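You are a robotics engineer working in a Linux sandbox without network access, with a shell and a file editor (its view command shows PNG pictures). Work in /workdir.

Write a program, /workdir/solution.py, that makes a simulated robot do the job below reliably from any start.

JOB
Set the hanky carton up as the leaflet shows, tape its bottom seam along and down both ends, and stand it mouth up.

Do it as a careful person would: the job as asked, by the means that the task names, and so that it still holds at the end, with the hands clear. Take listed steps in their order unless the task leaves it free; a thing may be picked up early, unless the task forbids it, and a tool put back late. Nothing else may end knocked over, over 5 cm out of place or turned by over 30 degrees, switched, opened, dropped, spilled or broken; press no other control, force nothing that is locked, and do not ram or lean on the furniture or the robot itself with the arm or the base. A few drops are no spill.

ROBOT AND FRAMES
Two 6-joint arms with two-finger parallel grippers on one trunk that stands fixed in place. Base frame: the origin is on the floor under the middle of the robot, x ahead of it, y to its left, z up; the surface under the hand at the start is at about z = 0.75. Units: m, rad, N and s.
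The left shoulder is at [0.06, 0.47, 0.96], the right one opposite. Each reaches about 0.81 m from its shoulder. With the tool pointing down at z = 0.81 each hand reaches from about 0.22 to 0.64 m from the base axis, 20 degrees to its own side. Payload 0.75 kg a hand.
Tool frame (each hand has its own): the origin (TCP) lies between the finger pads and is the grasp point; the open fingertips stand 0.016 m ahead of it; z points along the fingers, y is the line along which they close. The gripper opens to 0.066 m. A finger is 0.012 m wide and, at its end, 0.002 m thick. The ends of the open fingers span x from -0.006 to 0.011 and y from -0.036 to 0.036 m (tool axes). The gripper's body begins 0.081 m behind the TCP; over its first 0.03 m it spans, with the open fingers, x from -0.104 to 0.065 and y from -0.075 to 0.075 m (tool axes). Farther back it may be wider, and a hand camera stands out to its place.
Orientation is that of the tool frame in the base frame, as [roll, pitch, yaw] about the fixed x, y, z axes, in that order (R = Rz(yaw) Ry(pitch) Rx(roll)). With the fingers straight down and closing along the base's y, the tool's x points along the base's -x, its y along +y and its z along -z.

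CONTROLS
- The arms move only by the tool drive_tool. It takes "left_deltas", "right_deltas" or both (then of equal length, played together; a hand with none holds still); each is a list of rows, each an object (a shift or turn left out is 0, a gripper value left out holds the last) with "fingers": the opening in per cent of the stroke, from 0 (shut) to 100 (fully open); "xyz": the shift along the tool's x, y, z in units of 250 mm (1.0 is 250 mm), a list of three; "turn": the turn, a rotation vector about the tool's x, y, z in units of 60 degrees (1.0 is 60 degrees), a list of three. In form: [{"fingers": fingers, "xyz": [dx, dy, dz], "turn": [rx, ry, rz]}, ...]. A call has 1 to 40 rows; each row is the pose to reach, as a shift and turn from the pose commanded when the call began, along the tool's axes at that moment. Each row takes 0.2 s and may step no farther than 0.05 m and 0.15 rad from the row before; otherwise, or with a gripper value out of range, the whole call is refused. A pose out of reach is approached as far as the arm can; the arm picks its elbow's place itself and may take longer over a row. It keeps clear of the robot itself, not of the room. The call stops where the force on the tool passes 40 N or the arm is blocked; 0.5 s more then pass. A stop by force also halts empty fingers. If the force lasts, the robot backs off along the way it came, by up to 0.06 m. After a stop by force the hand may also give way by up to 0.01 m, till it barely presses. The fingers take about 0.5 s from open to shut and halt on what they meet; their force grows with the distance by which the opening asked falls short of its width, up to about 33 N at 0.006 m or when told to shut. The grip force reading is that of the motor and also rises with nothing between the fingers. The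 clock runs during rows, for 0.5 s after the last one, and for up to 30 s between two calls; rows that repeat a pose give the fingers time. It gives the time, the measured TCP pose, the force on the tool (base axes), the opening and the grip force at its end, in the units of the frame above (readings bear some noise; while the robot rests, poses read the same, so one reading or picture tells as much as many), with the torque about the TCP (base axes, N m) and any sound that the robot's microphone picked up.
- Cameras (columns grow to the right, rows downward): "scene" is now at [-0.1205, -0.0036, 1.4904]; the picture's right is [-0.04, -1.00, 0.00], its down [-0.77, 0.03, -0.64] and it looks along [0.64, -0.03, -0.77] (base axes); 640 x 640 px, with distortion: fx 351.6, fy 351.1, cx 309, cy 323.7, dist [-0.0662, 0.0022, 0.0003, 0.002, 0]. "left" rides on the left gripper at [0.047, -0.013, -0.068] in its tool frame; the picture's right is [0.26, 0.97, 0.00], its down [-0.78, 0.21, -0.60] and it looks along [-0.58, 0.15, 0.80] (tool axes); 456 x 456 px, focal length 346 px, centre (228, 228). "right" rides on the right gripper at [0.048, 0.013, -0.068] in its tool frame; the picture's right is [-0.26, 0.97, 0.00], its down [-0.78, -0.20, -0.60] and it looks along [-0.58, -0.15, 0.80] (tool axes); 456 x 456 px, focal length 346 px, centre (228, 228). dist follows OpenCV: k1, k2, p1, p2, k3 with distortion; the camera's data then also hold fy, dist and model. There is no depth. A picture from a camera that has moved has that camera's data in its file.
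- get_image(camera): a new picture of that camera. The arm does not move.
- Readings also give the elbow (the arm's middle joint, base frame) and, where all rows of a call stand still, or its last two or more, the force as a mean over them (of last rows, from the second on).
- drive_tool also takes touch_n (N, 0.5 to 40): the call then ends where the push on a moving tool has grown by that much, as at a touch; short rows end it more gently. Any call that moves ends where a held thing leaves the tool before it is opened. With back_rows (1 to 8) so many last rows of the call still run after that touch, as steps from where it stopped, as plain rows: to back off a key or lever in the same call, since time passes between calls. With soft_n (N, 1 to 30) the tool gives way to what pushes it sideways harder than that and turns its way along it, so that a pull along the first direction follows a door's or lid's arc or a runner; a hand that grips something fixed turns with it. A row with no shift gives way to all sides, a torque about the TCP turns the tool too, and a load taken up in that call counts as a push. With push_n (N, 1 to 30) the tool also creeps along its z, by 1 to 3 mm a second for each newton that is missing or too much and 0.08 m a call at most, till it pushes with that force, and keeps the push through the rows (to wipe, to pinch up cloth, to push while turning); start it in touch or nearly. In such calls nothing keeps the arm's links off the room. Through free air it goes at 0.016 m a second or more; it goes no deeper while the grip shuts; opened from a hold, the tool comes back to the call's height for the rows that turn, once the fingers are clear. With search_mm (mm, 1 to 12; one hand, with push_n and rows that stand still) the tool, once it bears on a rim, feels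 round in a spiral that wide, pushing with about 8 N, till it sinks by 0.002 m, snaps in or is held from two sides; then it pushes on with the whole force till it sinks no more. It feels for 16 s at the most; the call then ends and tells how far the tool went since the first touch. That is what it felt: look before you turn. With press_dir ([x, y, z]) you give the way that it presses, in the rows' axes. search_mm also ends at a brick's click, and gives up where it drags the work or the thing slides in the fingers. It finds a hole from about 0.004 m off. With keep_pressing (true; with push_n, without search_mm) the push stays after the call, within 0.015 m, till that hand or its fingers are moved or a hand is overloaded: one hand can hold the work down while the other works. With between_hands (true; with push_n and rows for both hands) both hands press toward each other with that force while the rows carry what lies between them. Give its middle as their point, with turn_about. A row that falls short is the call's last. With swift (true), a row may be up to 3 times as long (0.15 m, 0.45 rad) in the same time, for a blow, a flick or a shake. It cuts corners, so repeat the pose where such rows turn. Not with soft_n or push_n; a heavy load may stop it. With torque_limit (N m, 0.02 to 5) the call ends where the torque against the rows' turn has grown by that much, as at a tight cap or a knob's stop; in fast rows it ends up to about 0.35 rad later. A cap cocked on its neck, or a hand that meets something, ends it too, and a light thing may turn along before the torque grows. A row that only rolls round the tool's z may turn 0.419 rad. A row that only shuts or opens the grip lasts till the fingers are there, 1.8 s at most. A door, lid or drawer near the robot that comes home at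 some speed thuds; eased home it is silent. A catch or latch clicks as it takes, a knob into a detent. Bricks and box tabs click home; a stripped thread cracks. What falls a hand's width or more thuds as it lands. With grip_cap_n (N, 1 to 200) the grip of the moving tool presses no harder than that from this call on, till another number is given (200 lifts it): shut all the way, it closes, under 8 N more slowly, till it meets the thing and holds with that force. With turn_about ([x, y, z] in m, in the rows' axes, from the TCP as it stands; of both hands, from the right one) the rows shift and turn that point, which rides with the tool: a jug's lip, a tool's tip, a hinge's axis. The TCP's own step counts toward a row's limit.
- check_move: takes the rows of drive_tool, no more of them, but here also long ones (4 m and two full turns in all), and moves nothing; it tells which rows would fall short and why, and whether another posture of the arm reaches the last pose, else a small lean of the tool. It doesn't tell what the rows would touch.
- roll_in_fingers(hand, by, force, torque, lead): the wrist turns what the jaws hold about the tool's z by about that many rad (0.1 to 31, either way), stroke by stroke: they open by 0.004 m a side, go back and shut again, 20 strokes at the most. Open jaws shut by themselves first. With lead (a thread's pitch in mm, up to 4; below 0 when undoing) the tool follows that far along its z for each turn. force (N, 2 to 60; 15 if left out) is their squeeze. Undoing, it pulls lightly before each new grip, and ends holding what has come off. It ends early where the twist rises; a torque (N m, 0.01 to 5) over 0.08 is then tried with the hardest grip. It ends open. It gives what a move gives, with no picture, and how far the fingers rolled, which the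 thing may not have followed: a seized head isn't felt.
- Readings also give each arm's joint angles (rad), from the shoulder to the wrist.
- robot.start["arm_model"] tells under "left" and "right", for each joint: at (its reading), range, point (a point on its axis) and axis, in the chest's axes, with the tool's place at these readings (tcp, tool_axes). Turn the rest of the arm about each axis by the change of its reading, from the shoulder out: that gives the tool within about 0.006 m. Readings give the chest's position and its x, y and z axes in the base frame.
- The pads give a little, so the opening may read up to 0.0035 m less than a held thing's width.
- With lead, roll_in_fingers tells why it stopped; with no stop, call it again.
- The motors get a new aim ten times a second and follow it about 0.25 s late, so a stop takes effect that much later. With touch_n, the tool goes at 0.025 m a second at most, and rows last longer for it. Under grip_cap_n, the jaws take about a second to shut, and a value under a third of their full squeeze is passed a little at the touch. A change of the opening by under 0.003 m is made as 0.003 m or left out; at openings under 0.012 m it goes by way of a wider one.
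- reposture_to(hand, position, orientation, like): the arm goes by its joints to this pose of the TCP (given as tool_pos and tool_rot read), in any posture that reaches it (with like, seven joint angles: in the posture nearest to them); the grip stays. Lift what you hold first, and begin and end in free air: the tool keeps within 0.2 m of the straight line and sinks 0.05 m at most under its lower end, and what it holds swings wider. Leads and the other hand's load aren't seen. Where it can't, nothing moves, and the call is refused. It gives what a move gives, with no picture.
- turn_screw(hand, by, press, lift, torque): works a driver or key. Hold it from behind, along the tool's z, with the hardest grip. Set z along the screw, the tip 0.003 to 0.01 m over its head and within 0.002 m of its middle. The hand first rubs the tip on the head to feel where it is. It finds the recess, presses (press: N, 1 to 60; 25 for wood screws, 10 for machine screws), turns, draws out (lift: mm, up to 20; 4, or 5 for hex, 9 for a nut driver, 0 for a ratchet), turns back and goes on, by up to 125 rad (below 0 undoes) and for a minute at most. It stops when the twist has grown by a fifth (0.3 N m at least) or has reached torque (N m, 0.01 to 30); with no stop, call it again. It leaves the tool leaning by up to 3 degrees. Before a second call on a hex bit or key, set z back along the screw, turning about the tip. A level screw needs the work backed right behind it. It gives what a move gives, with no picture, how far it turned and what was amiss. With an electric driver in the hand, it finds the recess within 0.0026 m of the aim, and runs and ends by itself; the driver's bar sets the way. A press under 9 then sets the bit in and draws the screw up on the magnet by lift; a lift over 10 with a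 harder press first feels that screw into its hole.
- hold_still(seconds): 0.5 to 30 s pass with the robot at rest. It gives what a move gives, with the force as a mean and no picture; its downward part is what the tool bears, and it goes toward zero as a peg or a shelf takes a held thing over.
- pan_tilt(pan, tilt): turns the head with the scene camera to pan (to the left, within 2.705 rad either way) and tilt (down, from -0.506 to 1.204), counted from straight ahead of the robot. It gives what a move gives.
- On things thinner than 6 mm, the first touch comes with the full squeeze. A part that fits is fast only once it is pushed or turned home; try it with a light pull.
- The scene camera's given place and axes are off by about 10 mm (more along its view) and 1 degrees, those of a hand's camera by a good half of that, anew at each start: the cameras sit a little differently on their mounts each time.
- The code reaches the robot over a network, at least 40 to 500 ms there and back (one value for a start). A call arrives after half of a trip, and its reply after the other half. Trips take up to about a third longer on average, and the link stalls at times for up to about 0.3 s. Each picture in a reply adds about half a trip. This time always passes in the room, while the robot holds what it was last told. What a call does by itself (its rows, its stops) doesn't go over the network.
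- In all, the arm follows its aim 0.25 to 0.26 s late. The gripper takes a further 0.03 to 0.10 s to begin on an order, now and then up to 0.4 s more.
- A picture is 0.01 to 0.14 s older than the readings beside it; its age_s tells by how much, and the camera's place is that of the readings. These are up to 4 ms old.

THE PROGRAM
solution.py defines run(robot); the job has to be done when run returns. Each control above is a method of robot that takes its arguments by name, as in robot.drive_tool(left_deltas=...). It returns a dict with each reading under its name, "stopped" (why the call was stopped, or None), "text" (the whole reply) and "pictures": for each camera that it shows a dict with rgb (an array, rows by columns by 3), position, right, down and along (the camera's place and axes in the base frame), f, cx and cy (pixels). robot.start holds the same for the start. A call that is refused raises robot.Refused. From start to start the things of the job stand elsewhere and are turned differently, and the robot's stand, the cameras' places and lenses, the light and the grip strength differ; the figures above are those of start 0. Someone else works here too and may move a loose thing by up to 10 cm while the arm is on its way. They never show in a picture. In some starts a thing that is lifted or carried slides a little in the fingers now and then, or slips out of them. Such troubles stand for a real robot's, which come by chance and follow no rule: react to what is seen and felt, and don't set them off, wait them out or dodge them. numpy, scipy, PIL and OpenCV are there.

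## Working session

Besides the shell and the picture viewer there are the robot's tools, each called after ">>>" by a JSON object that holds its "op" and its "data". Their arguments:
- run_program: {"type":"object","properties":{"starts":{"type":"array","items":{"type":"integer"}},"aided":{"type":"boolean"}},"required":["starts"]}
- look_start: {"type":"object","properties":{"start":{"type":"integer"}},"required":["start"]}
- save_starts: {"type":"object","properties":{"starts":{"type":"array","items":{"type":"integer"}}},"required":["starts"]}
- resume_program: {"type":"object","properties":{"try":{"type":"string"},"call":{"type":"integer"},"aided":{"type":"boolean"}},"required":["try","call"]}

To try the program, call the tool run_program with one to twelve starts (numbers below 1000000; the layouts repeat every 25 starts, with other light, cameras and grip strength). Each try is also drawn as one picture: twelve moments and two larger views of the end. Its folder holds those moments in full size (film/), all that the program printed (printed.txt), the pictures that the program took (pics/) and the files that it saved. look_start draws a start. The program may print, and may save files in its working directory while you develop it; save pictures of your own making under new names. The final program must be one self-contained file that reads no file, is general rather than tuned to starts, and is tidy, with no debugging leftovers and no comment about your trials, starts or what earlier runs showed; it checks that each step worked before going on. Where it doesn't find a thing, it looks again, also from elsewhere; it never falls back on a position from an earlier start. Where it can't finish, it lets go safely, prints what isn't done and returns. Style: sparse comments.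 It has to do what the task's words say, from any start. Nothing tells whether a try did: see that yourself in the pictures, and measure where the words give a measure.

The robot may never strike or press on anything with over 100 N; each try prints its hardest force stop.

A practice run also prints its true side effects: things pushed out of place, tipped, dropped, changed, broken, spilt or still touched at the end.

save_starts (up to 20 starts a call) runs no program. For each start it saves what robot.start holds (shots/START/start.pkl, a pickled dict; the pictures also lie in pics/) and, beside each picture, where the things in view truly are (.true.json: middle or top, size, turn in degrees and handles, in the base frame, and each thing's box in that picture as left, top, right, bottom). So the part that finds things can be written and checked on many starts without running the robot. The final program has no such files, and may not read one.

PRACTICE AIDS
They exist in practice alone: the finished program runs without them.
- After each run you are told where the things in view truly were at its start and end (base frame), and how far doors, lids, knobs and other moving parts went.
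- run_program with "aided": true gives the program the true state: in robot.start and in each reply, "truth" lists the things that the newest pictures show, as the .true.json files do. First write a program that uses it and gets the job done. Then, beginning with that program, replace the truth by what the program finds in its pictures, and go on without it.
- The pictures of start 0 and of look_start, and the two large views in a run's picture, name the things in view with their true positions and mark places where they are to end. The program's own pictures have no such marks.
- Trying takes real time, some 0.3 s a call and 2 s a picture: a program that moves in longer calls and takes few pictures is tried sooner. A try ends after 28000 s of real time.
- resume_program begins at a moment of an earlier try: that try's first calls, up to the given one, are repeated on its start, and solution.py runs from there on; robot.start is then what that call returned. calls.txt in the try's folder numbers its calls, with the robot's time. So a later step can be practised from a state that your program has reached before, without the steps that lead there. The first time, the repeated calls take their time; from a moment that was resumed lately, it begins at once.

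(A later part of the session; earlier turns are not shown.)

```bash
cd /workdir && wc -l f/*.py && cat f/60_tape.py
```

```text
  235 f/00_head.py
  220 f/10_rig.py
  240 f/20_sight.py
   83 f/30_eyes.py
  135 f/50_open.py
  149 f/55_fold.py
  187 f/60_tape.py
   47 f/70_flip.py
  222 f/80_job.py
  129 f/dev.py
 1647 total


# ---------------------------------------------------------------- taping

ROLLER, ROLLER_R = np.array([0.1055, -0.06, 0]), 0.012
HANDLE, NOSE = np.array([[-0.078, -0.026, -0.006], [0.118, -0.06, -0.029]])
END = LONG / 2 + 0.003 + ROLLER_R
GRASP = frame([np.sin(rad(26)), 0, -np.cos(rad(26))], X)
HELD = -HANDLE @ GRASP, GRASP.T
DIPS = (0, 3, 6, 9, 12, 15, 20, 26, 33, 40, 47, 54, 60)


def gun_axes(lean, travel):
    """The gun upright on its roller, its handle leaning ahead by so many degrees."""
    return frame(np.cross(Z, travel), -travel * np.sin(rad(lean)) - Z * np.cos(rad(lean)))


def skew(origin, G):
    """The lying gun's angle to the arm; at zero the wrist would come to the end of its roll."""
    return wrap(azimuth(G[:, 0]) - azimuth(origin + G @ HANDLE - SHOULDER['right']))


def handle_pose(origin, G, dip=0, up=0):
    """The tool on the lying gun's handle; a dip raises the handle by that angle while the nose stays on the table."""
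    angle, least, turn = skew(origin, G), rad(9 + dip / 4), rot(G[:, 1] * rad(dip))
    yaw = rot(Z * ((min(angle, -least) if angle < rad(5) else max(angle, least)) - angle))
    up = up + ((turn - np.eye(3)) @ G @ (HANDLE - NOSE))[2]
    return origin + G @ HANDLE + up * Z - dip / 60 * max(origin[0] - 0.5, 0) * X, yaw @ turn @ G @ GRASP


def gun_gap(origin, G, centre, u):
    """The room between the lying gun and the flat carton."""
    points = (origin - centre + np.array([[0, 0, 0], [-0.19, -0.026, 0], ROLLER]) @ G.T) @ np.c_[u, np.cross(Z, u)]
    return min(norm(np.maximum(np.abs(points) - [(LONG + SHORT) / 2, HIGH / 2 + FLAP], 0), axis=1) - [0.053, 0.015, 0.015])


def over_gun(rig, origin, G, dip, up):
    p, R = handle_pose(origin, G, dip, up)
    rig.swing({'right': (p, R)}, via={'right': [np.r_[p[:2], max(1.0, p[2], rig.aim['right'][0][2])]]})


def take_gun(rig, origin, G):
    """Stands the gun on its nose before lifting it, since its weight would turn it in the fingers."""
    rig.move({'right': handle_pose(origin, G, 0, 0.04)}, OPEN, step=0.025)
    rig.move({'right': handle_pose(origin, G)}, step=0.02, passes=1)
    if not 0.017 < rig.grip('right', 0) < 0.028:
        raise Trouble("the tape gun's handle was missed")
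    rig.load['right'] = (3.0, HELD[0], HELD[0] + HELD[1] @ ROLLER)
    rig.move({'right': [handle_pose(origin, G, dip) for dip in DIPS] + [handle_pose(origin, G, DIPS[-1], 0.09)]}, step=0.025)


def lay_gun(rig, origin, G):
    over_gun(rig, origin, G, DIPS[-1], 0.09)
    rig.move({'right': [handle_pose(origin, G, dip, 0.012) for dip in DIPS[::-1]]}, step=0.02)
    if rig.pose('right')[0][2] < rig.aim['right'][0][2] + 0.01:
        rig.move({'right': handle_pose(origin, G, 0, 0.002)}, step=0.005)
    rig.load['right'] = EMPTY
    rig.grip('right', OPEN)
    rig.move({'right': handle_pose(origin, G, 0, 0.14)}, step=0.02)
    rig.park('right')


def lean_on(rig, pose, force):
    push = force / 4
    for _ in range(4):
        rig.move({'left': pose}, step=0.012, push={'left': -push * Z})
        miss = force - rig.force('left')[2]
        if abs(miss) < 3:
            break
        push = np.clip(push + miss / 2.5, 0.5, force)


def hold_lid(rig, place, u, check):
    R = frame(u * np.cos(rad(42)) - Z * np.sin(rad(42)), -Z)
    tip = np.r_[(place - 0.035 * u)[:2], LID]
    rig.swing({'left': tool(tip + 0.075 * Z, R)}, OPEN)
    check()
    rig.move({'left': tool(tip + 0.07 * Z, R)}, passes=1)
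    lean_on(rig, tool(tip + 0.005 * Z, R), 21)


def hold_side(rig, place, u):
    """Holds the lid beside the seam, out of the gun's way."""
    v = np.cross(Z, u)
    R = frame(rot(Z * rad(28)) @ -v - Z * np.tan(rad(38)), -Z)
    tip = np.r_[(place - 0.015 * u + 0.03 * v)[:2], LID]
    rig.swing({'left': tool(tip + 0.035 * Z, R)}, 0, {'left': [tip + 0.06 * Z + 0.08 * v - 0.06 * u]})
    lean_on(rig, tool(tip + 0.007 * Z, R), 15)


def lift_off(rig, away):
    rig.move({'left': rig.aim['left']})
    rig.move({'left': [rig.by('left', 0.025 * Z), rig.by('left', 0.05 * Z + away)]}, step=0.025)


def on_seam(place, u, held, along, up, lean):
    """The tool pose that puts the roller's axle so far along the seam from its middle, and so far above the lid."""
    R = gun_axes(lean, -u) @ held[1].T
    return np.r_[place[:2], LID + up] - along * u - R @ (held[0] + held[1] @ ROLLER), R


def raise_gun(rig, place, u):
    pose = on_seam(place, u, HELD, -END - 0.03, 0.03, -35)
    rig.swing({'right': pose}, via={'right': [pose[0] + 0.04 * u - 0.03 * np.cross(Z, u)]})


class Roller:
    """The tape gun's roller on the carton. A stop is a place along the seam, a height and a lean."""

    def __init__(self, rig, place, u, held):
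        self.rig, self.seam = rig, (place, u, held)
        self.grip, self.hold, self.felt, self.force = rig.width('right'), rig.push['left'], np.zeros(3), 4

    def move(self, stop, force=0 * Z, brace=None, step=0.006, passes=0):
        """Gives how often the tape was heard to run: once for about 2 cm."""
        rig, (p, R) = self.rig, on_seam(*self.seam, *stop)
        ways, push = {'right': (p + self.felt, R)}, {'right': force}
        if brace is not None:
            ways['left'], push['left'] = rig.aim['left'], self.hold - brace * force
        rig.heard.clear()
        rig.move(ways, step=step, passes=passes, push=push)
        return rig.heard.count('rip')

    def press(self, stop, normal, follow=0.008, **options):
        """Also shifts later stops to where the card is felt, and presses harder while no tape runs."""
        rig = self.rig
        pulled = self.move(stop, -self.force * normal, **options)
        lag = rig.pose('right')[0] - rig.aim['right'][0]
        if norm(lag) > 0.024:
            raise Trouble('the tape gun left the carton')
        self.gap = -lag @ normal
        self.felt = np.clip(self.felt - np.clip(0.8 * self.gap, -0.3 * follow, follow) * normal, -0.018, 0.018)
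        pried = rig.width('right') > self.grip + 0.0006
        self.force = np.clip(self.force + (-1 if pried else 0 if pulled else 0.7), 4, 7.5)
        return pulled

    def run(self, stops, normal, force, **options):
        self.force, pulls = force, 0
        for stop in stops:
            pulls += self.press(stop, normal, **options)
            if 'snap' in self.rig.heard:
                raise Trouble('the tape parted')
        return pulls


def tape(rig, place, u, held):
    """Up the right end, along the seam and down the left end, where tilting the gun cuts the tape."""
    roller, before = Roller(rig, place, u, held), (-END - 0.022, -0.042, -48)
    if not reachable({'right': on_seam(place, u, held, *before)}, 0.01):
        raise Trouble('the tape gun has turned in the hand')
    roller.move(before, step=0.02, passes=1)
    stuck = roller.move((-END, -0.042, -48), -2 * u, 0.6)
    for k in range(8):
        stuck += roller.press((-END, -0.042 - 0.003 * (k % 2), -48), u, brace=0.6)
        if stuck:
            break
    else:
        raise Trouble('the tape does not stick')
    roller.run([(-END, -0.021, -47)], u, max(roller.force, 4.7), brace=0.6)
    roller.run([(-END, 0, -44)], u, 4.5, brace=0.6, follow=0)
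    roller.move((0.003 - END, 0.009, -38), -2 * u, 0.3)
    roller.move((0.014 - END, 0.016, -30), -u, 0)
    roller.move((0.027 - END, 0.014, -22))
    roller.run([(a, ROLLER_R, lean) for a, lean in ((-0.092, -18), (-0.071, -12), (-0.05, -7))], Z, 4.5, follow=0.003)
    lift_off(rig, 0.13 * np.cross(Z, u) - 0.12 * u)
    roller.felt[:2] /= 2
    roller.run([(a, ROLLER_R, 3 + 200 * a) for a in np.linspace(-0.028, 0.081, 6)], Z, 4.5, follow=0.002)
    roller.run([(0.101, ROLLER_R, 24)], Z, 4, follow=0)
    roller.move((0.101, ROLLER_R, 32), -1.5 * Z)
    roller.move((0.101, ROLLER_R, 54), -1.5 * Z, step=0.015)
    hold_side(rig, place, u)
    for stop, force in (((END - 0.002, 0.011, 58), 1), ((END + 0.007, 0, 61), 0), ((END + 0.005, -0.011, 64), 0)):
        roller.move(stop, -force * Z)
    for _ in range(4):
        roller.run([(END, -0.011, 64)], -u, 5, step=0.002)
        if roller.gap < 0.003:
            break
    roller.run([(END, up, 64) for up in (-0.025, -0.04, -0.054)], -u, 5.5)
    for lean, roller.force in ((55, 5), (48, 4.5), (42, 4), (36, 4), (31, 4)):
        roller.press((END, -0.054, lean), -u, follow=0.003, step=0.008)
        if 'snap' in rig.heard:
            break
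    roller.move((END + 0.03, -0.05, lean))
    roller.move((END + 0.05, 0.01, lean))
    lift_off(rig, 0.04 * Y)
    rig.park('left')
    rig.move({'right': [rig.by('right', 0.03 * Z - 0.04 * Y), rig.by('right', 0.06 * Z - 0.2 * Y)]}, step=0.012)
```

```bash
cd /workdir && cat f/00_head.py f/10_rig.py
```

```text
import collections
import contextlib
import itertools
import re

import cv2
import numpy as np
from scipy.ndimage import map_coordinates, maximum_filter
from scipy.optimize import minimize
from scipy.sparse import coo_matrix
from scipy.sparse.csgraph import connected_components
from scipy.spatial.transform import Rotation

X, Y, Z = np.eye(3)
HANDS = ('left', 'right')
SIDE = {'left': -1, 'right': 1}
TABLE = 0.75
OPEN = 0.066
TIP = 0.016
LONG, SHORT, HIGH, FLAP = 0.21, 0.14, 0.11, 0.07
LID = TABLE + FLAP + HIGH + 0.003
FLAT_TOP = TABLE + 0.0115
SHOULDER = {'left': np.array([0.06, 0.47, 0.96]), 'right': np.array([0.06, -0.47, 0.96])}
LIMITS = np.array([[-3.05, 3.05], [-1.81, 1.22], [0.2, 3.1], [-3.05, 3.05], [-1.83, 2.19], [-3.05, 3.05]])
CHAIN = ((2, (0, 0, 0)), (1, (0.06, 0, 0.3)), (1, (0, 0, 0.2)), (2, (0, 0, 0.1)), (1, (0, 0, 0.105)), (2, (0, 0, 0.095)))
STIFFNESS = np.array([80, 110, 110, 52, 100, 11])
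FRICTION, SAG = np.radians([[0.1, 0.75, 0.4, 0.22, 0.25, 0.25], [0, -0.37, -0.12, 0, 0, 0]])
rad = np.radians
norm = np.linalg.norm


class Trouble(Exception):
    pass


# ---------------------------------------------------------------- geometry

def unit(v):
    return np.asarray(v, float) / norm(v)


def rot(v):
    return cv2.Rodrigues(np.array(v, float))[0]


def rvec(R):
    return Rotation.from_matrix(R).as_rotvec()


def wrap(a):
    return (a + np.pi) % (2 * np.pi) - np.pi


def heading(a):
    return np.array([np.cos(a), np.sin(a), 0])


def azimuth(v):
    return np.arctan2(v[1], v[0])


def frame(z, x):
    z = unit(z)
    x = unit(x - z * (z @ x))
    return np.array([x, np.cross(z, x), z]).T


def block(*ranges):
    return np.array(list(itertools.product(*ranges)))


def tool(tip, R, point=(0, 0, TIP)):
    return tip - R @ point, R


def stands(old, new, n):
    """Steps from one stand to another; a stand is a middle and a level axis."""
    turn = wrap(azimuth(new[1]) - azimuth(old[1]))
    return [(old[0] + t * (new[0] - old[0]), rot(Z * turn * t) @ old[1]) for t in np.linspace(0, 1, n + 1)[1:]]


def fk(hand, q):
    p, R, points, axes = SHOULDER[hand], np.eye(3), [], []
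    for (axis, link), angle in zip(CHAIN, q):
        a = Z * SIDE[hand] if axis == 2 else Y
        points.append(p)
        axes.append(R @ a)
        R = R @ rot(a * angle)
        p = p + R @ link
    return p, R, np.c_[np.cross(axes, p - np.array(points)), axes].T


def postures(hand, p, R):
    """Both wrist solutions for a tool pose, and the reach that is left."""
    s, upper, crook = SIDE[hand], np.hypot(0.06, 0.3), np.arctan2(0.06, 0.3)
    w = p - 0.2 * R[:, 2] - SHOULDER[hand]
    bend = np.arccos(np.clip((w @ w - upper ** 2 - 0.09) / (0.6 * upper), -1, 1))
    waist = azimuth(w)
    lift = np.arctan2(np.hypot(w[0], w[1]), w[2]) - np.arctan2(0.3 * np.sin(bend), upper + 0.3 * np.cos(bend)) - crook
    M = (rot(Z * waist) @ rot(Y * (lift + bend + crook))).T @ R
    a, b, c = s * np.arctan2(M[1, 2], M[0, 2]), np.arccos(np.clip(M[2, 2], -1, 1)), s * np.arctan2(M[2, 1], -M[2, 0])
    arm = [s * waist, lift, bend + crook]
    return np.array([arm + [a, b, c], arm + [wrap(a + np.pi), -b, wrap(c + np.pi)]]), upper + 0.3 - norm(w)


def ik(hand, p, R, near):
    return min(postures(hand, p, R)[0], key=lambda q: np.abs(wrap(q - near))[3:] @ [3, 1, 1])


def allowed(q, margin=0.08):
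    return np.all(q > LIMITS[:, 0] + margin) and np.all(q < LIMITS[:, 1] - margin)


def posture(hand, pose, bend):
    """The joints for a pose, with the wrist bent to the given side if its range allows."""
    return max(postures(hand, *pose)[0], key=lambda q: 2 * allowed(q, 0.03) + (bend * q[4] > 0))


def between(a, b, step=0.04, turn=0.12, n=None):
    shift, spin = b[0] - a[0], rvec(b[1] @ a[1].T)
    n = n or int(max(1, np.ceil(norm(shift) / step), np.ceil(norm(spin) / turn)))
    return [(a[0] + shift * k / n, rot(spin * k / n) @ a[1]) for k in range(1, n + 1)]


# ---------------------------------------------------------------- cameras

class View:
    """A picture with its camera; R's columns are right, down and along."""

    def __init__(self, data, name, q=None):
        self.name, self.q, self.rgb = name, q, np.asarray(data['rgb'], np.uint8)
        self.K = np.array([[data['f'], 0, data['cx'] - 0.5], [0, data.get('fy', data['f']), data['cy'] - 0.5], [0, 0, 1]])
        self.dist = np.array(data.get('dist', np.zeros(5)), float)
        self.p = self.told_p = np.array(data['position'], float)
        self.R = self.told_R = Rotation.from_matrix(np.array([data[k] for k in ('right', 'down', 'along')]).T).as_matrix()

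    def correct(self, error):
        p, R = self.told_p, self.told_R
        if self.q is not None:
            p0, R0, _ = fk(self.name, self.q)
            p1, R1, _ = fk(self.name, self.q + error[6:])
            p, R = p1 + R1 @ R0.T @ (p - p0), R1 @ R0.T @ R
        self.p, self.R = p + R @ error[:3], R @ rot(error[3:6])
        return self

    def local_rays(self, uv):
        xy = cv2.undistortPoints(np.array(uv, float).reshape(-1, 1, 2), self.K, self.dist)[:, 0]
        rays = np.c_[xy, np.ones(len(xy))]
        return rays / norm(rays, axis=1, keepdims=True)

    def project(self, points):
        d = (np.asarray(points) - self.p) @ self.R
        depth = np.maximum(d[..., 2], 0.4 * norm(d, axis=-1))
        x, y = d[..., 0] / depth, d[..., 1] / depth
        k1, k2, p1, p2, k3 = self.dist
        r = x * x + y * y
        s = 1 + r * (k1 + r * (k2 + r * k3))
        x, y = x * s + 2 * p1 * x * y + p2 * (r + 2 * x * x), y * s + p1 * (r + 2 * y * y) + 2 * p2 * x * y
        uv = np.stack([self.K[0, 0] * x + self.K[0, 2], self.K[1, 1] * y + self.K[1, 2]], -1)
        return np.where((depth == d[..., 2])[..., None], uv, -1e4)


def finger_mask(views):
    """True where a hand's own open fingers don't hide the room."""
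    bright = np.percentile([v.rgb.max(2) for v in views], 75, axis=0)
    return cv2.erode((bright > 0.62 * np.median(bright)).astype(np.uint8), np.ones((15, 15)))


def features(view, mask):
    grey = cv2.GaussianBlur(cv2.cvtColor(view.rgb, cv2.COLOR_RGB2GRAY), (0, 0), 0.6)
    grey = np.clip(grey * (200 / np.percentile(grey, 95)), 0, 255).astype(np.uint8)
    points, codes = cv2.SIFT_create(1500, contrastThreshold=0.015).detectAndCompute(grey, mask)
    if len(points) < 2:
        return np.zeros((0, 3)), None
    return view.local_rays(np.array([k.pt for k in points]) - 0.25), np.sqrt(codes / codes.sum(1, keepdims=True))


def tracks(views):
    """Spots seen in several views: for each sighting its view, its spot and its ray."""
    masks = {h: finger_mask([v for v in views if v.name == h]) for h in HANDS}
    found = [features(v, masks.get(v.name)) for v in views]
    first = np.cumsum([0] + [len(rays) for rays, _ in found])
    links = [np.zeros((2, 0), int)]
    for i, j in itertools.combinations([k for k, f in enumerate(found) if len(f[0]) > 20], 2):
        likeness = found[i][1] @ found[j][1].T
        second, best = np.sqrt(np.maximum(2 - 2 * np.partition(likeness, -2, axis=1)[:, -2:], 0)).T
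        a = np.flatnonzero(best < 0.75 * second)
        b = likeness.argmax(1)[a]
        if len(a) >= 12:
            u, w = found[i][0][a], found[j][0][b]
            _, good = cv2.findEssentialMat(u[:, :2] / u[:, 2:], w[:, :2] / w[:, 2:], np.eye(3), cv2.RANSAC, 0.999, 0.003)
            if good is not None and np.count_nonzero(good) >= 10:
                links.append(np.array([a + first[i], b + first[j]])[:, good.ravel() > 0])
    links = np.hstack(links)
    spot = connected_components(coo_matrix((np.ones(links.shape[1]), links), (first[-1],) * 2), directed=False)[1]
    view = np.repeat(np.arange(len(views)), np.diff(first))
    _, which, count = np.unique(spot * len(views) + view, return_inverse=True, return_counts=True)
    keep = count[which] == 1
    keep &= np.bincount(spot, keep)[spot] >= 3
    return view[keep], np.unique(spot[keep], return_inverse=True)[1], np.vstack([f[0] for f in found])[keep]


def fit_errors(views):
    """Joint offsets and camera mount errors that make all views agree, and how many sightings of each camera then do."""
    view, spot, local = tracks(views)
    gather = coo_matrix((np.ones(len(spot)), (spot, np.arange(len(spot))))).tocsr()
    mount = [0.005] * 3 + [0.008] * 3
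    spread = np.r_[np.tile(mount + [0.025, 0.005, 0.005, 0.06, 0.035, 0.04], 2), [0.01] * 3 + [0.02] * 3]
    split = lambda x: {'left': x[:12], 'right': x[12:24], 'scene': x[24:]}

    def misses(x, weight):
        for v in views:
            v.correct(split(x)[v.name])
        eyes = np.array([v.p for v in views])[view]
        rays = np.einsum('nij,nj->ni', np.array([v.R for v in views])[view], local)
        M = (np.eye(3) - rays[:, :, None] * rays[:, None]) * weight[:, None, None]
        A = (gather @ M.reshape(-1, 9)).reshape(-1, 3, 3) + 1e-9 * np.eye(3)
        d = np.linalg.solve(A, (gather @ np.einsum('nij,nj->ni', M, eyes))[..., None])[spot, :, 0] - eyes
        far = np.maximum((d * rays).sum(1), 0.01)
        return 350 * np.cross(rays, d) / far[:, None], far, eyes[:, 2] + d[:, 2] - FLAT_TOP

    x, weight = np.zeros(30), np.ones(len(spot))
    for scale in np.maximum(25 * 0.72 ** np.arange(18), 0.6):
        for _ in range(2):
            e, far, height = misses(x, weight)
            trust = (far > 0.08) / (1 + (e ** 2).sum(1) / scale ** 2) + 1e-6
            weight = trust / np.maximum(far, 0.08) ** 2
        flat = np.abs(height) < 0.007
        flat = flat * trust / (1 + ((height - np.median(np.r_[0, height[flat]])) / 0.0015) ** 2)
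        flat /= flat.sum() + 30
        e, *J = [np.r_[m.ravel(), flat @ z] for m, _, z in (misses(x + d, weight) for d in 1e-6 * np.eye(31, 30, -1))]
        J = (J - e).T / 1e-6
        weighted = J.T * np.r_[np.repeat(trust, 3) / (2 * scale) ** 2, (scale < 3) / 0.0003 ** 2]
        x = x - np.linalg.solve(weighted @ J + np.diag(spread ** -2), weighted @ e + x / spread ** 2)
    return split(x), collections.Counter(views[k].name for k in view[norm(misses(x, weight)[0], axis=1) < 1])


# ---------------------------------------------------------------- the robot

SURVEY = {'left': [[0.4, 0.3, 1.4, 0.6, 1.4, 0.3], [0.8, -0.1, 2.2, 1.0, 0.5, 0.1], [0.8, -0.4, 2.3, -0.9, 0.4, 0.6],
                   [0.9, 0.1, 1.4, -1.0, 1.6, -0.2], [1.2, -0.1, 2.0, -1.1, 1.2, -0.9], [1.0, 0.0, 1.6, -0.9, 0.9, -1.9],
                   [0.5, -0.8, 2.3, -0.5, 0.4, -2.4], [0.2, 0.0, 1.4, 0.9, 1.7, -0.4]],
          'right': [[1.1, -0.4, 2.2, -0.4, 0.6, 1.4], [0.9, -0.05, 2.1, -0.3, 0.6, 1.0], [1.0, 0.0, 1.8, -1.1, 0.9, -1.9],
                    [0.2, -0.9, 2.4, 0.0, 0.4, -1.6], [0.3, 0.4, 1.3, 0.6, 1.6, -0.6], [0.7, -0.1, 2.3, 2.1, 0.7, -0.8],
                    [0.5, 0.4, 2.0, 2.3, 1.4, -0.4], [0.1, 0.2, 2.5, 2.1, 1.2, 0.4]]}
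GAZES = ((-0.1, 0.9), (-0.45, 0.85), (0.25, 0.85))
PARKED = np.array([0.15, -0.05, 1.45, 0.3, 1.5, 0.0])
DECKS = np.array([[0.18, 0.83], [0.205, 0.8]])
HAND_PARTS = [block((-0.003, 0.003), (-0.036, 0.036), (0, TIP)), block((-0.037, 0.022), (-0.076, 0.076), (-0.08, -0.105)),
              block((-0.115, -0.03), (-0.022, 0.022), (-0.095, -0.145)), block((0.02, 0.062), (-0.026, 0.026), (-0.07, -0.09)),
              block((-0.03, 0.03), (-0.03, 0.03), (-0.1, -0.2))]
HULL = np.vstack(HAND_PARTS)
EMPTY = (0, np.zeros(3), TIP * Z)


def displaced(hand, pose, q, offsets):
    p0, R0, _ = fk(hand, q)
    p1, R1, _ = fk(hand, q + offsets)
    return pose[0] + p1 - p0, R1 @ R0.T @ pose[1]


def joint_step(hand, q, shift, spin):
    J = fk(hand, q)[2] * np.c_[[1, 1, 1, 0.2, 0.2, 0.2]]
    return J.T @ np.linalg.solve(J @ J.T + 3e-4 * np.eye(6), np.r_[shift, 0.2 * spin])


def off_trunk(p, R):
    """The room between a hand and the robot's own base."""
    return ((p + HULL @ R.T)[:, None, [0, 2]] - DECKS).max(2).min()


def reachable(poses, margin=0.012, room=0.004):
    return all(left > margin and any(map(allowed, qs)) and off_trunk(*poses[h]) > room
               for h, (qs, left) in ((h, postures(h, *pose)) for h, pose in poses.items()))


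def thinned(hand, path):
    """Tool poses along a fine joint path, one for each row."""
    poses, out, last = [fk(hand, q)[:2] for q in path], [], 0
    for k in range(1, len(path) - 1):
        a, b = poses[last], poses[k + 1]
        if norm(b[0] - a[0]) > 0.04 or norm(rvec(b[1] @ a[1].T)) > 0.13 or np.abs(path[k + 1] - path[last]).max() > 0.18:
            out.append(poses[k])
            last = k
    return out + poses[-1:]


class Rig:
    """Both arms, moved and read in true base coordinates."""

    def __init__(self, robot):
        self.robot, self.reply = robot, robot.start
        self.error = {'left': np.zeros(12), 'right': np.zeros(12), 'scene': np.zeros(6)}
        self.sent = {h: self.told(h) for h in HANDS}
        self.aim, self.trim, self.push, self.drag = {}, {}, {}, {}
        self.load = {h: EMPTY for h in HANDS}
        self.heard, self.head = [], None
        self.relax(*HANDS)

    def told(self, hand):
        return np.array(self.reply[hand + '_tool_pos']), Rotation.from_euler('xyz', self.reply[hand + '_tool_rot']).as_matrix()

    def told_joints(self, hand):
        return np.delete(self.reply[hand + '_joint angles'], 2)

    def joints(self, hand):
        return self.told_joints(hand) + self.error[hand][6:]

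    def pose(self, hand):
        return displaced(hand, self.told(hand), self.told_joints(hand), self.error[hand][6:])

    def force(self, hand):
        return np.array(self.reply[hand + '_force'])

    def width(self, hand):
        return self.reply[hand + '_width']

    def look(self, camera):
        data = self.robot.get_image(camera=camera)['pictures'][camera]
        return View(data, camera, self.told_joints(camera) if camera in HANDS else None).correct(self.error[camera])

    def gaze(self, pan, tilt):
        if self.head != (pan, tilt):
            self.reply, self.head = self.robot.pan_tilt(pan=pan, tilt=tilt), (pan, tilt)

    def wait(self, seconds):
        self.reply = self.robot.hold_still(seconds=seconds)

    def drive(self, paths, grip=None, push=None, **options):
        """Plays a list of poses for each hand while its push changes to the given force."""
        n, told = max(map(len, paths.values())), {}
        for h, path in paths.items():
            forces = np.linspace(self.push[h], (push or {}).get(h, np.zeros(3)), n + 1)[1:]
            last, told[h], self.push[h] = ik(h, *self.aim[h], self.joints(h)), [self.sent[h]], forces[-1]
            for pose, force in zip(path + path[-1:] * (n - len(path)), forces):
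                q = ik(h, *pose, last)
                self.drag[h] = np.clip(self.drag[h] + wrap(q - last) / 0.006, -1, 1)
                self.trim[h] = self.trim[h] * np.exp(-norm(fk(h, last)[0] - pose[0]) / 0.05)
                weight, middle, nose = self.load[h]
                wrench = np.r_[force + weight * Z, np.cross(pose[1] @ nose, force) + np.cross(pose[1] @ middle, weight * Z)]
                lead = self.trim[h] + SAG + FRICTION * self.drag[h] + wrench @ fk(h, q)[2] / STIFFNESS
                told[h].append(displaced(h, pose, q, lead - self.error[h][6:]))
                last = q
        rows = {h: [] for h in paths}
        for k in range(n):
            parts = max(len(between(*told[h][k:k + 2], 0.048, 0.145)) for h in paths)
            for h in paths:
                rows[h] += between(*told[h][k:k + 2], n=parts)
        for k in range(0, len(next(iter(rows.values()))), 40):
            self.send({h: r[k:k + 40] for h, r in rows.items()}, grip, options)
        self.aim.update({h: path[-1] for h, path in paths.items()})

    def send(self, rows, grip, options):
        deltas = {}
        for h, poses in rows.items():
            p0, R0 = self.sent[h]
            width = grip.get(h) if isinstance(grip, dict) else grip
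            fingers = {} if width is None else {'fingers': float(np.clip(100 * width / OPEN, 0, 100))}
            deltas[h + '_deltas'] = [{'xyz': ((p - p0) @ R0 / 0.25).tolist(), 'turn': (rvec(R0.T @ R) / rad(60)).tolist(), **fingers}
                                     for p, R in poses]
        self.reply = self.robot.drive_tool(**deltas, **options)
        text = self.reply['text']
        self.heard += re.findall(r'\w+', ' '.join(re.findall('heard: (.*)', text)))
        self.sent.update({h: poses[-1] for h, poses in rows.items()})
        short = [int(k) for part in re.findall('as far as the arm can: ([^(]*)', text) for k in re.findall(r'\d+', part)]
        if self.reply['stopped'] or len(poses) in short:
            self.sent.update({h: self.told(h) for h in rows})
            self.relax(*rows)
            raise Trouble(self.reply['stopped'] or 'a pose is out of reach')

    def move(self, ways, grip=None, step=0.04, passes=0, **options):
        """Straight moves through the given poses, the hands in step; the soft joints' lag is trimmed out, except along a push."""
        ways = {h: [self.aim[h]] + (w if isinstance(w, list) else [w]) for h, w in ways.items()}
        paths = {h: [] for h in ways}
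        for k in range(max(map(len, ways.values())) - 1):
            legs = {h: (w[min(k, len(w) - 1)], w[min(k + 1, len(w) - 1)]) for h, w in ways.items()}
            n = max(len(between(*leg, step)) for leg in legs.values())
            for h, leg in legs.items():
                paths[h] += between(*leg, n=n)
        for _ in range(passes + 1):
            self.drive(paths, grip, **options)
            worst = 0
            for h in ways:
                (p, R), force = self.pose(h), self.push[h]
                lag = self.aim[h][0] - p
                lag -= force * (lag @ force) / (force @ force + 1e-6)
                change = joint_step(h, self.joints(h), lag, rvec(self.aim[h][1] @ R.T))
                self.drag[h] = np.clip(self.drag[h] + change / 0.01, -1, 1)
                self.trim[h], worst = np.clip(self.trim[h] + 0.7 * change, -0.05, 0.05), max(worst, norm(lag))
            if worst < 0.002:
                break
            paths = {h: [self.aim[h]] for h in ways}

    def by(self, hand, shift):
        return self.aim[hand][0] + shift, self.aim[hand][1]

    def relax(self, *hands):
        for h in hands:
            self.aim[h], self.push[h] = self.pose(h), np.zeros(3)
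            self.trim[h], self.drag[h] = np.zeros((2, 6))

    def grip(self, hand, width, **options):
        self.reply = self.robot.drive_tool(**{hand + '_deltas': [{'fingers': 100 * width / OPEN}]}, **options)
        return self.width(hand)

    def swing(self, goals, grip=None, via=None, bend=1):
        """Free moves to postures or poses: the wrist goes by its joints, the tool along a line through the via points."""
        paths, ends = {}, {}
        for h, goal in goals.items():
            start = ik(h, *self.aim[h], self.joints(h))
            ends[h] = posture(h, goal, bend) if isinstance(goal, tuple) else np.array(goal, float)
            line = np.array([self.aim[h][0], *(via or {}).get(h, []), fk(h, ends[h])[0]])
            gone = np.r_[0, np.cumsum(norm(np.diff(line, axis=0), axis=1) + 1e-6)]
            q, fine = start, [start]
            for t in np.linspace(0, 1, 161)[1:-1]:
                q = np.r_[q[:3], (start + t * (ends[h] - start))[3:]]
                for _ in range(2):
                    p, _, J = fk(h, q)
                    J = J[:3, :3]
                    q[:3] += J.T @ np.linalg.solve(J @ J.T + 1e-4 * np.eye(3), [np.interp(t * gone[-1], gone, c) for c in line.T] - p)
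                fine.append(q)
            paths[h], self.trim[h] = thinned(h, fine + [ends[h]]), np.zeros(6)
        self.drive(paths, grip)
        for h, q in ends.items():
            if np.abs(self.joints(h) - q).max() > 0.6 or norm(self.pose(h)[0] - paths[h][-1][0]) > 0.04:
                self.reposture(h, q)

    def reposture(self, hand, q):
        told = q - self.error[hand][6:]
        p, R, _ = fk(hand, told)
        try:
            self.reply = self.robot.reposture_to(hand=hand, position=p.tolist(), like=np.insert(told, 2, 0).tolist(),
                                                 orientation=Rotation.from_matrix(R).as_euler('xyz').tolist())
        except self.robot.Refused as refusal:
            raise Trouble(str(refusal))
        self.sent[hand], self.aim[hand], self.trim[hand] = (p, R), fk(hand, q)[:2], np.zeros(6)

    def park(self, *hands):
        self.swing({h: PARKED for h in hands}, via={h: [np.r_[self.aim[h][0][:2], max(1.06, self.aim[h][0][2])]] for h in hands})

    def calibrate(self):
        """Shows the room to all three cameras until enough of its spots agree."""
        views = []
        for gaze in GAZES:
            self.gaze(*gaze)
            for left, right in zip(*SURVEY.values()):
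                self.swing({'left': left, 'right': right}, OPEN)
                views += [self.look(h) for h in HANDS]
            self.park(*HANDS)
            views.append(self.look('scene'))
            self.error, agree = fit_errors(views)
            self.relax(*HANDS)
            if agree['scene'] > 25 and min(agree[h] for h in HANDS) > 200:
                return
        raise Trouble('the cameras do not agree on where things are')
```

```bash
cd /workdir && cat f/80_job.py f/30_eyes.py
```

```text
# ---------------------------------------------------------------- the job

def withdraw(rig, *hands):
    """Lets go, backs off along the fingers and parks, as far as each is possible."""
    rig.relax(*hands)
    rig.load.update({h: EMPTY for h in hands})
    with contextlib.suppress(Trouble):
        rig.move({h: rig.aim[h] for h in hands}, {h: min(rig.width(h) + 0.03, OPEN) for h in hands})
        rig.move({h: rig.by(h, 0.03 * Z - 0.05 * rig.aim[h][1][:, 2]) for h in hands}, step=0.015)
    with contextlib.suppress(Trouble):
        rig.park(*hands)


def stands_at(carton, place, u):
    return norm(carton.place - place) < 0.04 and norm(carton.u - u) < 0.22


class Job:
    def __init__(self, rig):
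        self.rig, self.eyes = rig, Eyes(rig)
        edge = self.eyes.table_edge()
        self.turning, opening, folding, taping, self.end = (np.array([max(least, edge + depth), y, TABLE]) for depth, least, y in (
            (0.13, 0.36, 0), (0.15, 0.435, 0.01), (0.1, 0.4, 0), (0.13, 0.41, -0.085), (0.12, 0.42, 0.03)))
        self.opening, self.folding = (opening, -Y), (folding, heading(rad(-92)))
        self.taping = taping, heading(azimuth(taping - SHOULDER['right']) - rad(87))
        self.home = self.rest = None
        self.opened, self.creased, self.taped, self.strips = False, False, False, 0

    def check(self, carton):
        return lambda: self.eyes.confirm_carton(carton)

    def grasp_gun(self):
        pose = self.eyes.gun()
        over_gun(self.rig, *pose, 0, 0.14)
        self.eyes.confirm_gun(*pose)
        self.home, self.rest = self.home or pose, pose
        take_gun(self.rig, *pose)

    def shift_gun(self, origin, G):
        self.grasp_gun()
        self.rest = origin, G
        lay_gun(self.rig, origin, G)

    def clear_gun(self, flat):
        """Lays the gun aside if it is in the hands' way."""
        origin, G = self.eyes.gun()
        if origin[1] < -0.49 or origin[1] < -0.325 and gun_gap(origin, G, flat.place, flat.u) > 0.068:
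            return
        for y in np.arange(-0.4, -0.52, -0.015):
            aside = np.array([min(origin[0], 0.52), y, origin[2]])
            turned = rot(Z * (azimuth(aside - SHOULDER['right']) + np.copysign(rad(20), skew(origin, G) - rad(5))))
            if gun_gap(aside, turned, flat.place, flat.u) > 0.08:
                break
        self.shift_gun(aside, turned)

    def return_gun(self):
        for _ in range(3):
            origin, G = self.eyes.gun()
            if norm(origin - self.home[0] + (G - self.home[1]) @ HANDLE) < 0.022 and abs(rvec(G @ self.home[1].T)[2]) < 0.35:
                return
            self.shift_gun(*self.home)
        raise Trouble('the tape gun is not back in its place')

    def turn(self, flat):
        self.clear_gun(flat)
        plan = plan_turn(flat.place, flat.u, self.turning)
        if plan:
            turn_flat(self.rig, *plan, self.check(flat))
        else:
            rake_flat(self.rig, flat.place, flat.u, self.turning, self.check(flat))
        self.rig.park(*HANDS)

    def open(self, flat):
        self.clear_gun(flat)
        self.opened = True
        open_tube(self.rig, (flat.place, flat.u), self.opening, self.check(flat))
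        self.rig.park(*HANDS)

    def stand(self, tube):
        stand_up(self.rig, tube.place + (SHORT / 2 + 0.003) * Z, tube.u, *self.folding, self.check(tube))
        let_go(self.rig, 'right', -Y)

    def slide(self, box):
        goal = self.taping if self.creased else self.folding
        self.rig.park('right')
        hold_back(self.rig, 'left', box.place, box.u, self.check(box))
        carry(self.rig, 'left', (box.place, box.u), goal)
        let_go(self.rig, 'left', goal[1])

    def fold_left(self, box):
        hold_short(self.rig, 'right', box.place, box.u, self.check(box))
        box = self.eyes.again(box)
        fold_first(self.rig, box.place, box.u)
        let_go(self.rig, 'right', box.u)

    def fold_right(self, box):
        hold_back(self.rig, 'left', box.place, box.u, self.check(box))
        fold_second(self.rig, box.place, box.u)
        let_go(self.rig, 'left', box.u)

    def crease(self, box):
        crease_shorts(self.rig, box.place, box.u, self.check(box))
        self.creased = True

    def fold_longs(self, box):
        fold_long(self.rig, box.place, box.u, self.check(box))

    def shift(self, box):
        beside_corners(self.rig, box.place, box.u)
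        self.eyes.confirm_carton(box)
        lift_box(self.rig, (box.place, diagonal(box.u)), (self.taping[0], diagonal(self.taping[1])), False)

    def tape_seam(self, box):
        rig, eyes = self.rig, self.eyes
        rig.park('right')
        hold_lid(rig, box.place, box.u, self.check(box))
        box = eyes.carton(CLOSED, FOLDED)
        if min(box.flaps) < 75 and not self.strips:
            raise Trouble('the long flaps are not held shut')
        self.grasp_gun()
        raise_gun(rig, box.place, box.u)
        held = eyes.held_gun()
        self.strips += 1
        tape(rig, box.place, box.u, held)
        self.taped = True
        lay_gun(rig, *self.rest)

    def inspect(self, sound):
        if not sound and self.strips < 3:
            self.taped = False
            raise Trouble('the tape does not run along the seam and down both ends')
        if not sound:
            print('Not done: the tape does not run along the whole seam and down both ends.')

    def flip(self, box):
        eyes, place, u = self.eyes, box.place, box.u
        self.inspect(eyes.seam_is_taped(place, u) and eyes.tail_is_long('scene', place, -u))
        beside_corners(self.rig, place, u)
        eyes.confirm_carton(box)
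        self.inspect(eyes.tail_is_long('right', place, u))
        lift_box(self.rig, (place, diagonal(u)), (self.end, heading(rad(-84))), True)

    def next_step(self, carton):
        """What the carton needs next, and the shape that this should leave it in."""
        front, right, back, left = carton.flaps
        same = carton.rest, 88, tuple(carton.flaps)
        if carton.rest == 'lying':
            if carton.shear > 20:
                return self.stand, STANDING
            return (self.open, TUBE) if can_open(carton.place, carton.u) else (self.turn, FLAT)
        if self.taped:
            return self.flip, UPRIGHT
        if self.strips or min(front, back) > 24:
            return (self.tape_seam, CLOSED) if stands_at(carton, *self.taping) else (self.shift, same)
        if not stands_at(carton, *(self.taping if self.creased else self.folding)):
            return self.slide, same
        if self.creased:
            return self.fold_longs, FOLDED
        return (self.fold_left, ONE_IN) if left < 30 else (self.fold_right, TWO_IN) if right < 30 else (self.crease, CREASED)

    def recover(self):
        """Gets both hands clear; a gun that is still held goes back to where it lay."""
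        rig = self.rig
        for _ in range(3):
            if rig.load['right'] is EMPTY or rig.width('right') < 0.012:
                break
            rig.relax('right')
            with contextlib.suppress(Trouble):
                rig.move({'right': rig.by('right', 0.05 * Z + 0.07 * unit(SHOULDER['right'] - rig.aim['right'][0]))}, step=0.012)
                withdraw(rig, 'left')
                p, R = rig.aim['right']
                rig.move({'right': (np.array([p[0], min(p[1], -0.2), max(p[2], 1.08)]), R)}, step=0.012)
                lay_gun(rig, *self.rest)
        withdraw(rig, *HANDS)

    def work(self):
        """Looks at the carton and does what it needs next, until it stands mouth up."""
        shapes, tries = self.possible(), collections.Counter()
        while True:
            try:
                carton = self.eyes.carton(*shapes)
                if carton.rest == 'mouth up':
                    return self.return_gun()
                step, shape = self.next_step(carton)
                tries[step] += 1
                if tries[step] > 5:
                    break
                step(carton)
                shapes = self.possible() if self.taped else {shape: 0, (carton.rest, carton.shear, tuple(carton.flaps)): 0}
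            except Trouble as trouble:
                tries['again'] += 1
                if tries['again'] > 8:
                    raise
                print(f'Looking again, since {trouble}.')
                self.recover()
                shapes = self.possible()
        raise Trouble('a step does not have its effect')

    def possible(self):
        if self.taped:
            return CLOSED, UPRIGHT
        return (FOLDED, CREASED, CLOSED) if self.creased else SHAPES[:5] if self.opened else (FLAT,)


def run(robot):
    rig, job = Rig(robot), None
    try:
        rig.calibrate()
        job = Job(rig)
        job.work()
        print('The carton is set up, taped and stands mouth up.')
    except Trouble as trouble:
        print(f'Not done: the carton is not taped and stood mouth up with the gun put back, since {trouble}.')
        if job is None:
            return withdraw(rig, *HANDS)
        job.recover()
        if job.home:
            with contextlib.suppress(Trouble):
                job.return_gun()
            job.recover()


FLAT, TUBE = ('lying', 2, (0, 0, 0, 0)), ('lying', 86, (0, 0, 0, 0))
STANDING, ONE_IN, TWO_IN, CREASED, FOLDED, CLOSED = (('bottom up', 88, flaps) for flaps in (
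    (0, 0, 0, 0), (0, 0, 0, 54), (0, 54, 0, 54), (0, 90, 0, 90), (45, 90, 45, 90), (90, 90, 90, 90)))
UPRIGHT = ('mouth up', 89, (90, 90, 90, 90))
SHAPES = (FLAT, TUBE, STANDING, ONE_IN, TWO_IN, CREASED, FOLDED, CLOSED, UPRIGHT)
NEAR = grid((0.33, 0.56), (-0.2, 0.15), 0.008), rad(np.arange(-130, -14, 5))
WIDE = grid((0.26, 0.68), (-0.42, 0.34), 0.01)


class Eyes:
    """Finds things with the head's camera."""

    def __init__(self, rig):
        self.rig = rig

    def sights(self, layers=tones, least=0.03):
        """Looks from one direction after the other; a few pictures are averaged against the grain."""
        for gaze in GAZES:
            self.rig.gaze(*gaze)
            views = [self.rig.look('scene') for _ in range(3)]
            hidden = arm_mask(views[0], {h: self.rig.joints(h) for h in HANDS})
            yield Sight(views[0], hidden, layers(np.mean([view.rgb for view in views], 0)), least)

    def table_edge(self):
        """The farthest line that runs across nearly all of the near side."""
        xs = np.arange(0.17, 0.37, 0.002)
        line = strokes_along([np.array([[0, -0.45, TABLE], [0, 0.35, TABLE]])], 0.01)[:80].reshape(10, 8, 2, 3)
        for sight in self.sights():
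            found = [sight.match(line @ rot(Z * a) + xs[:, None, None, None, None] * X) for a in rad(np.arange(-3, 3.1, 0.5))]
            found = np.sort(found)[..., :7].mean(2).max(0)
            edges = xs[(found == maximum_filter(found, 7)) & (found > 7)]
            if len(edges):
                return edges[-1]
        raise Trouble("the table's edge is not to be seen")

    def carton(self, *shapes):
        """The carton in the best fitting of the given shapes."""
        for sight in self.sights():
            for wide in (False, True)[shapes[0] == FLAT:]:
                fits = [fit_carton(sight, shape, *((WIDE, rad(np.arange(-160, 200 if shape[0] == 'lying' else 20, 5))) if wide else NEAR))
                        for shape in shapes]
                best = max(fits, key=lambda fit: fit.merit)
                if best.seen > (0.22 if wide else 0.26) and best.merit > 55:
                    return best
        raise Trouble('the carton is not to be seen as it should be')

    def gun(self):
        for sight in self.sights(blueness, 0.1):
            seen, pose = fit_lying_gun(sight, grid((0.26, 0.68), (-0.64, 0.3), 0.008))
            if seen > 0.3:
                return pose
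        raise Trouble('the tape gun is not to be seen')

    def held_gun(self):
        """The gun's origin and axes in the tool frame."""
        p, R = self.rig.pose('right')
        for sight in self.sights():
            seen, (origin, G) = fit_held_gun(sight, p + R @ HELD[0], R @ HELD[1])
            if seen > 0.22:
                return (origin - p) @ R, R.T @ G
        raise Trouble('the tape gun sits badly in the hand')

    def again(self, old):
        return self.carton((old.rest, old.shear, tuple(old.flaps)))

    def confirm_carton(self, old):
        new = self.again(old)
        if norm(new.place - old.place) > 0.013 or norm(new.u - old.u) > 0.1:
            raise Trouble('the carton has moved')

    def confirm_gun(self, origin, G):
        new = self.gun()
        if norm(new[0] - origin) > 0.008 or np.abs(new[1] - G).max() > 0.08:
            raise Trouble('the tape gun has moved')

    def tail_is_long(self, camera, place, out):
        first, second = tape_contrast(self.rig.look(camera), np.r_[place[:2], LID] + 0.108 * out, -Z, np.cross(Z, out), 2)
        return first > 0.07 and second > 0.4 * first

    def seam_is_taped(self, place, u):
        return np.sum(tape_contrast(self.rig.look('scene'), np.r_[place[:2], LID] - 0.1 * u, u, np.cross(Z, u), 10) > 0.05) >= 8
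```

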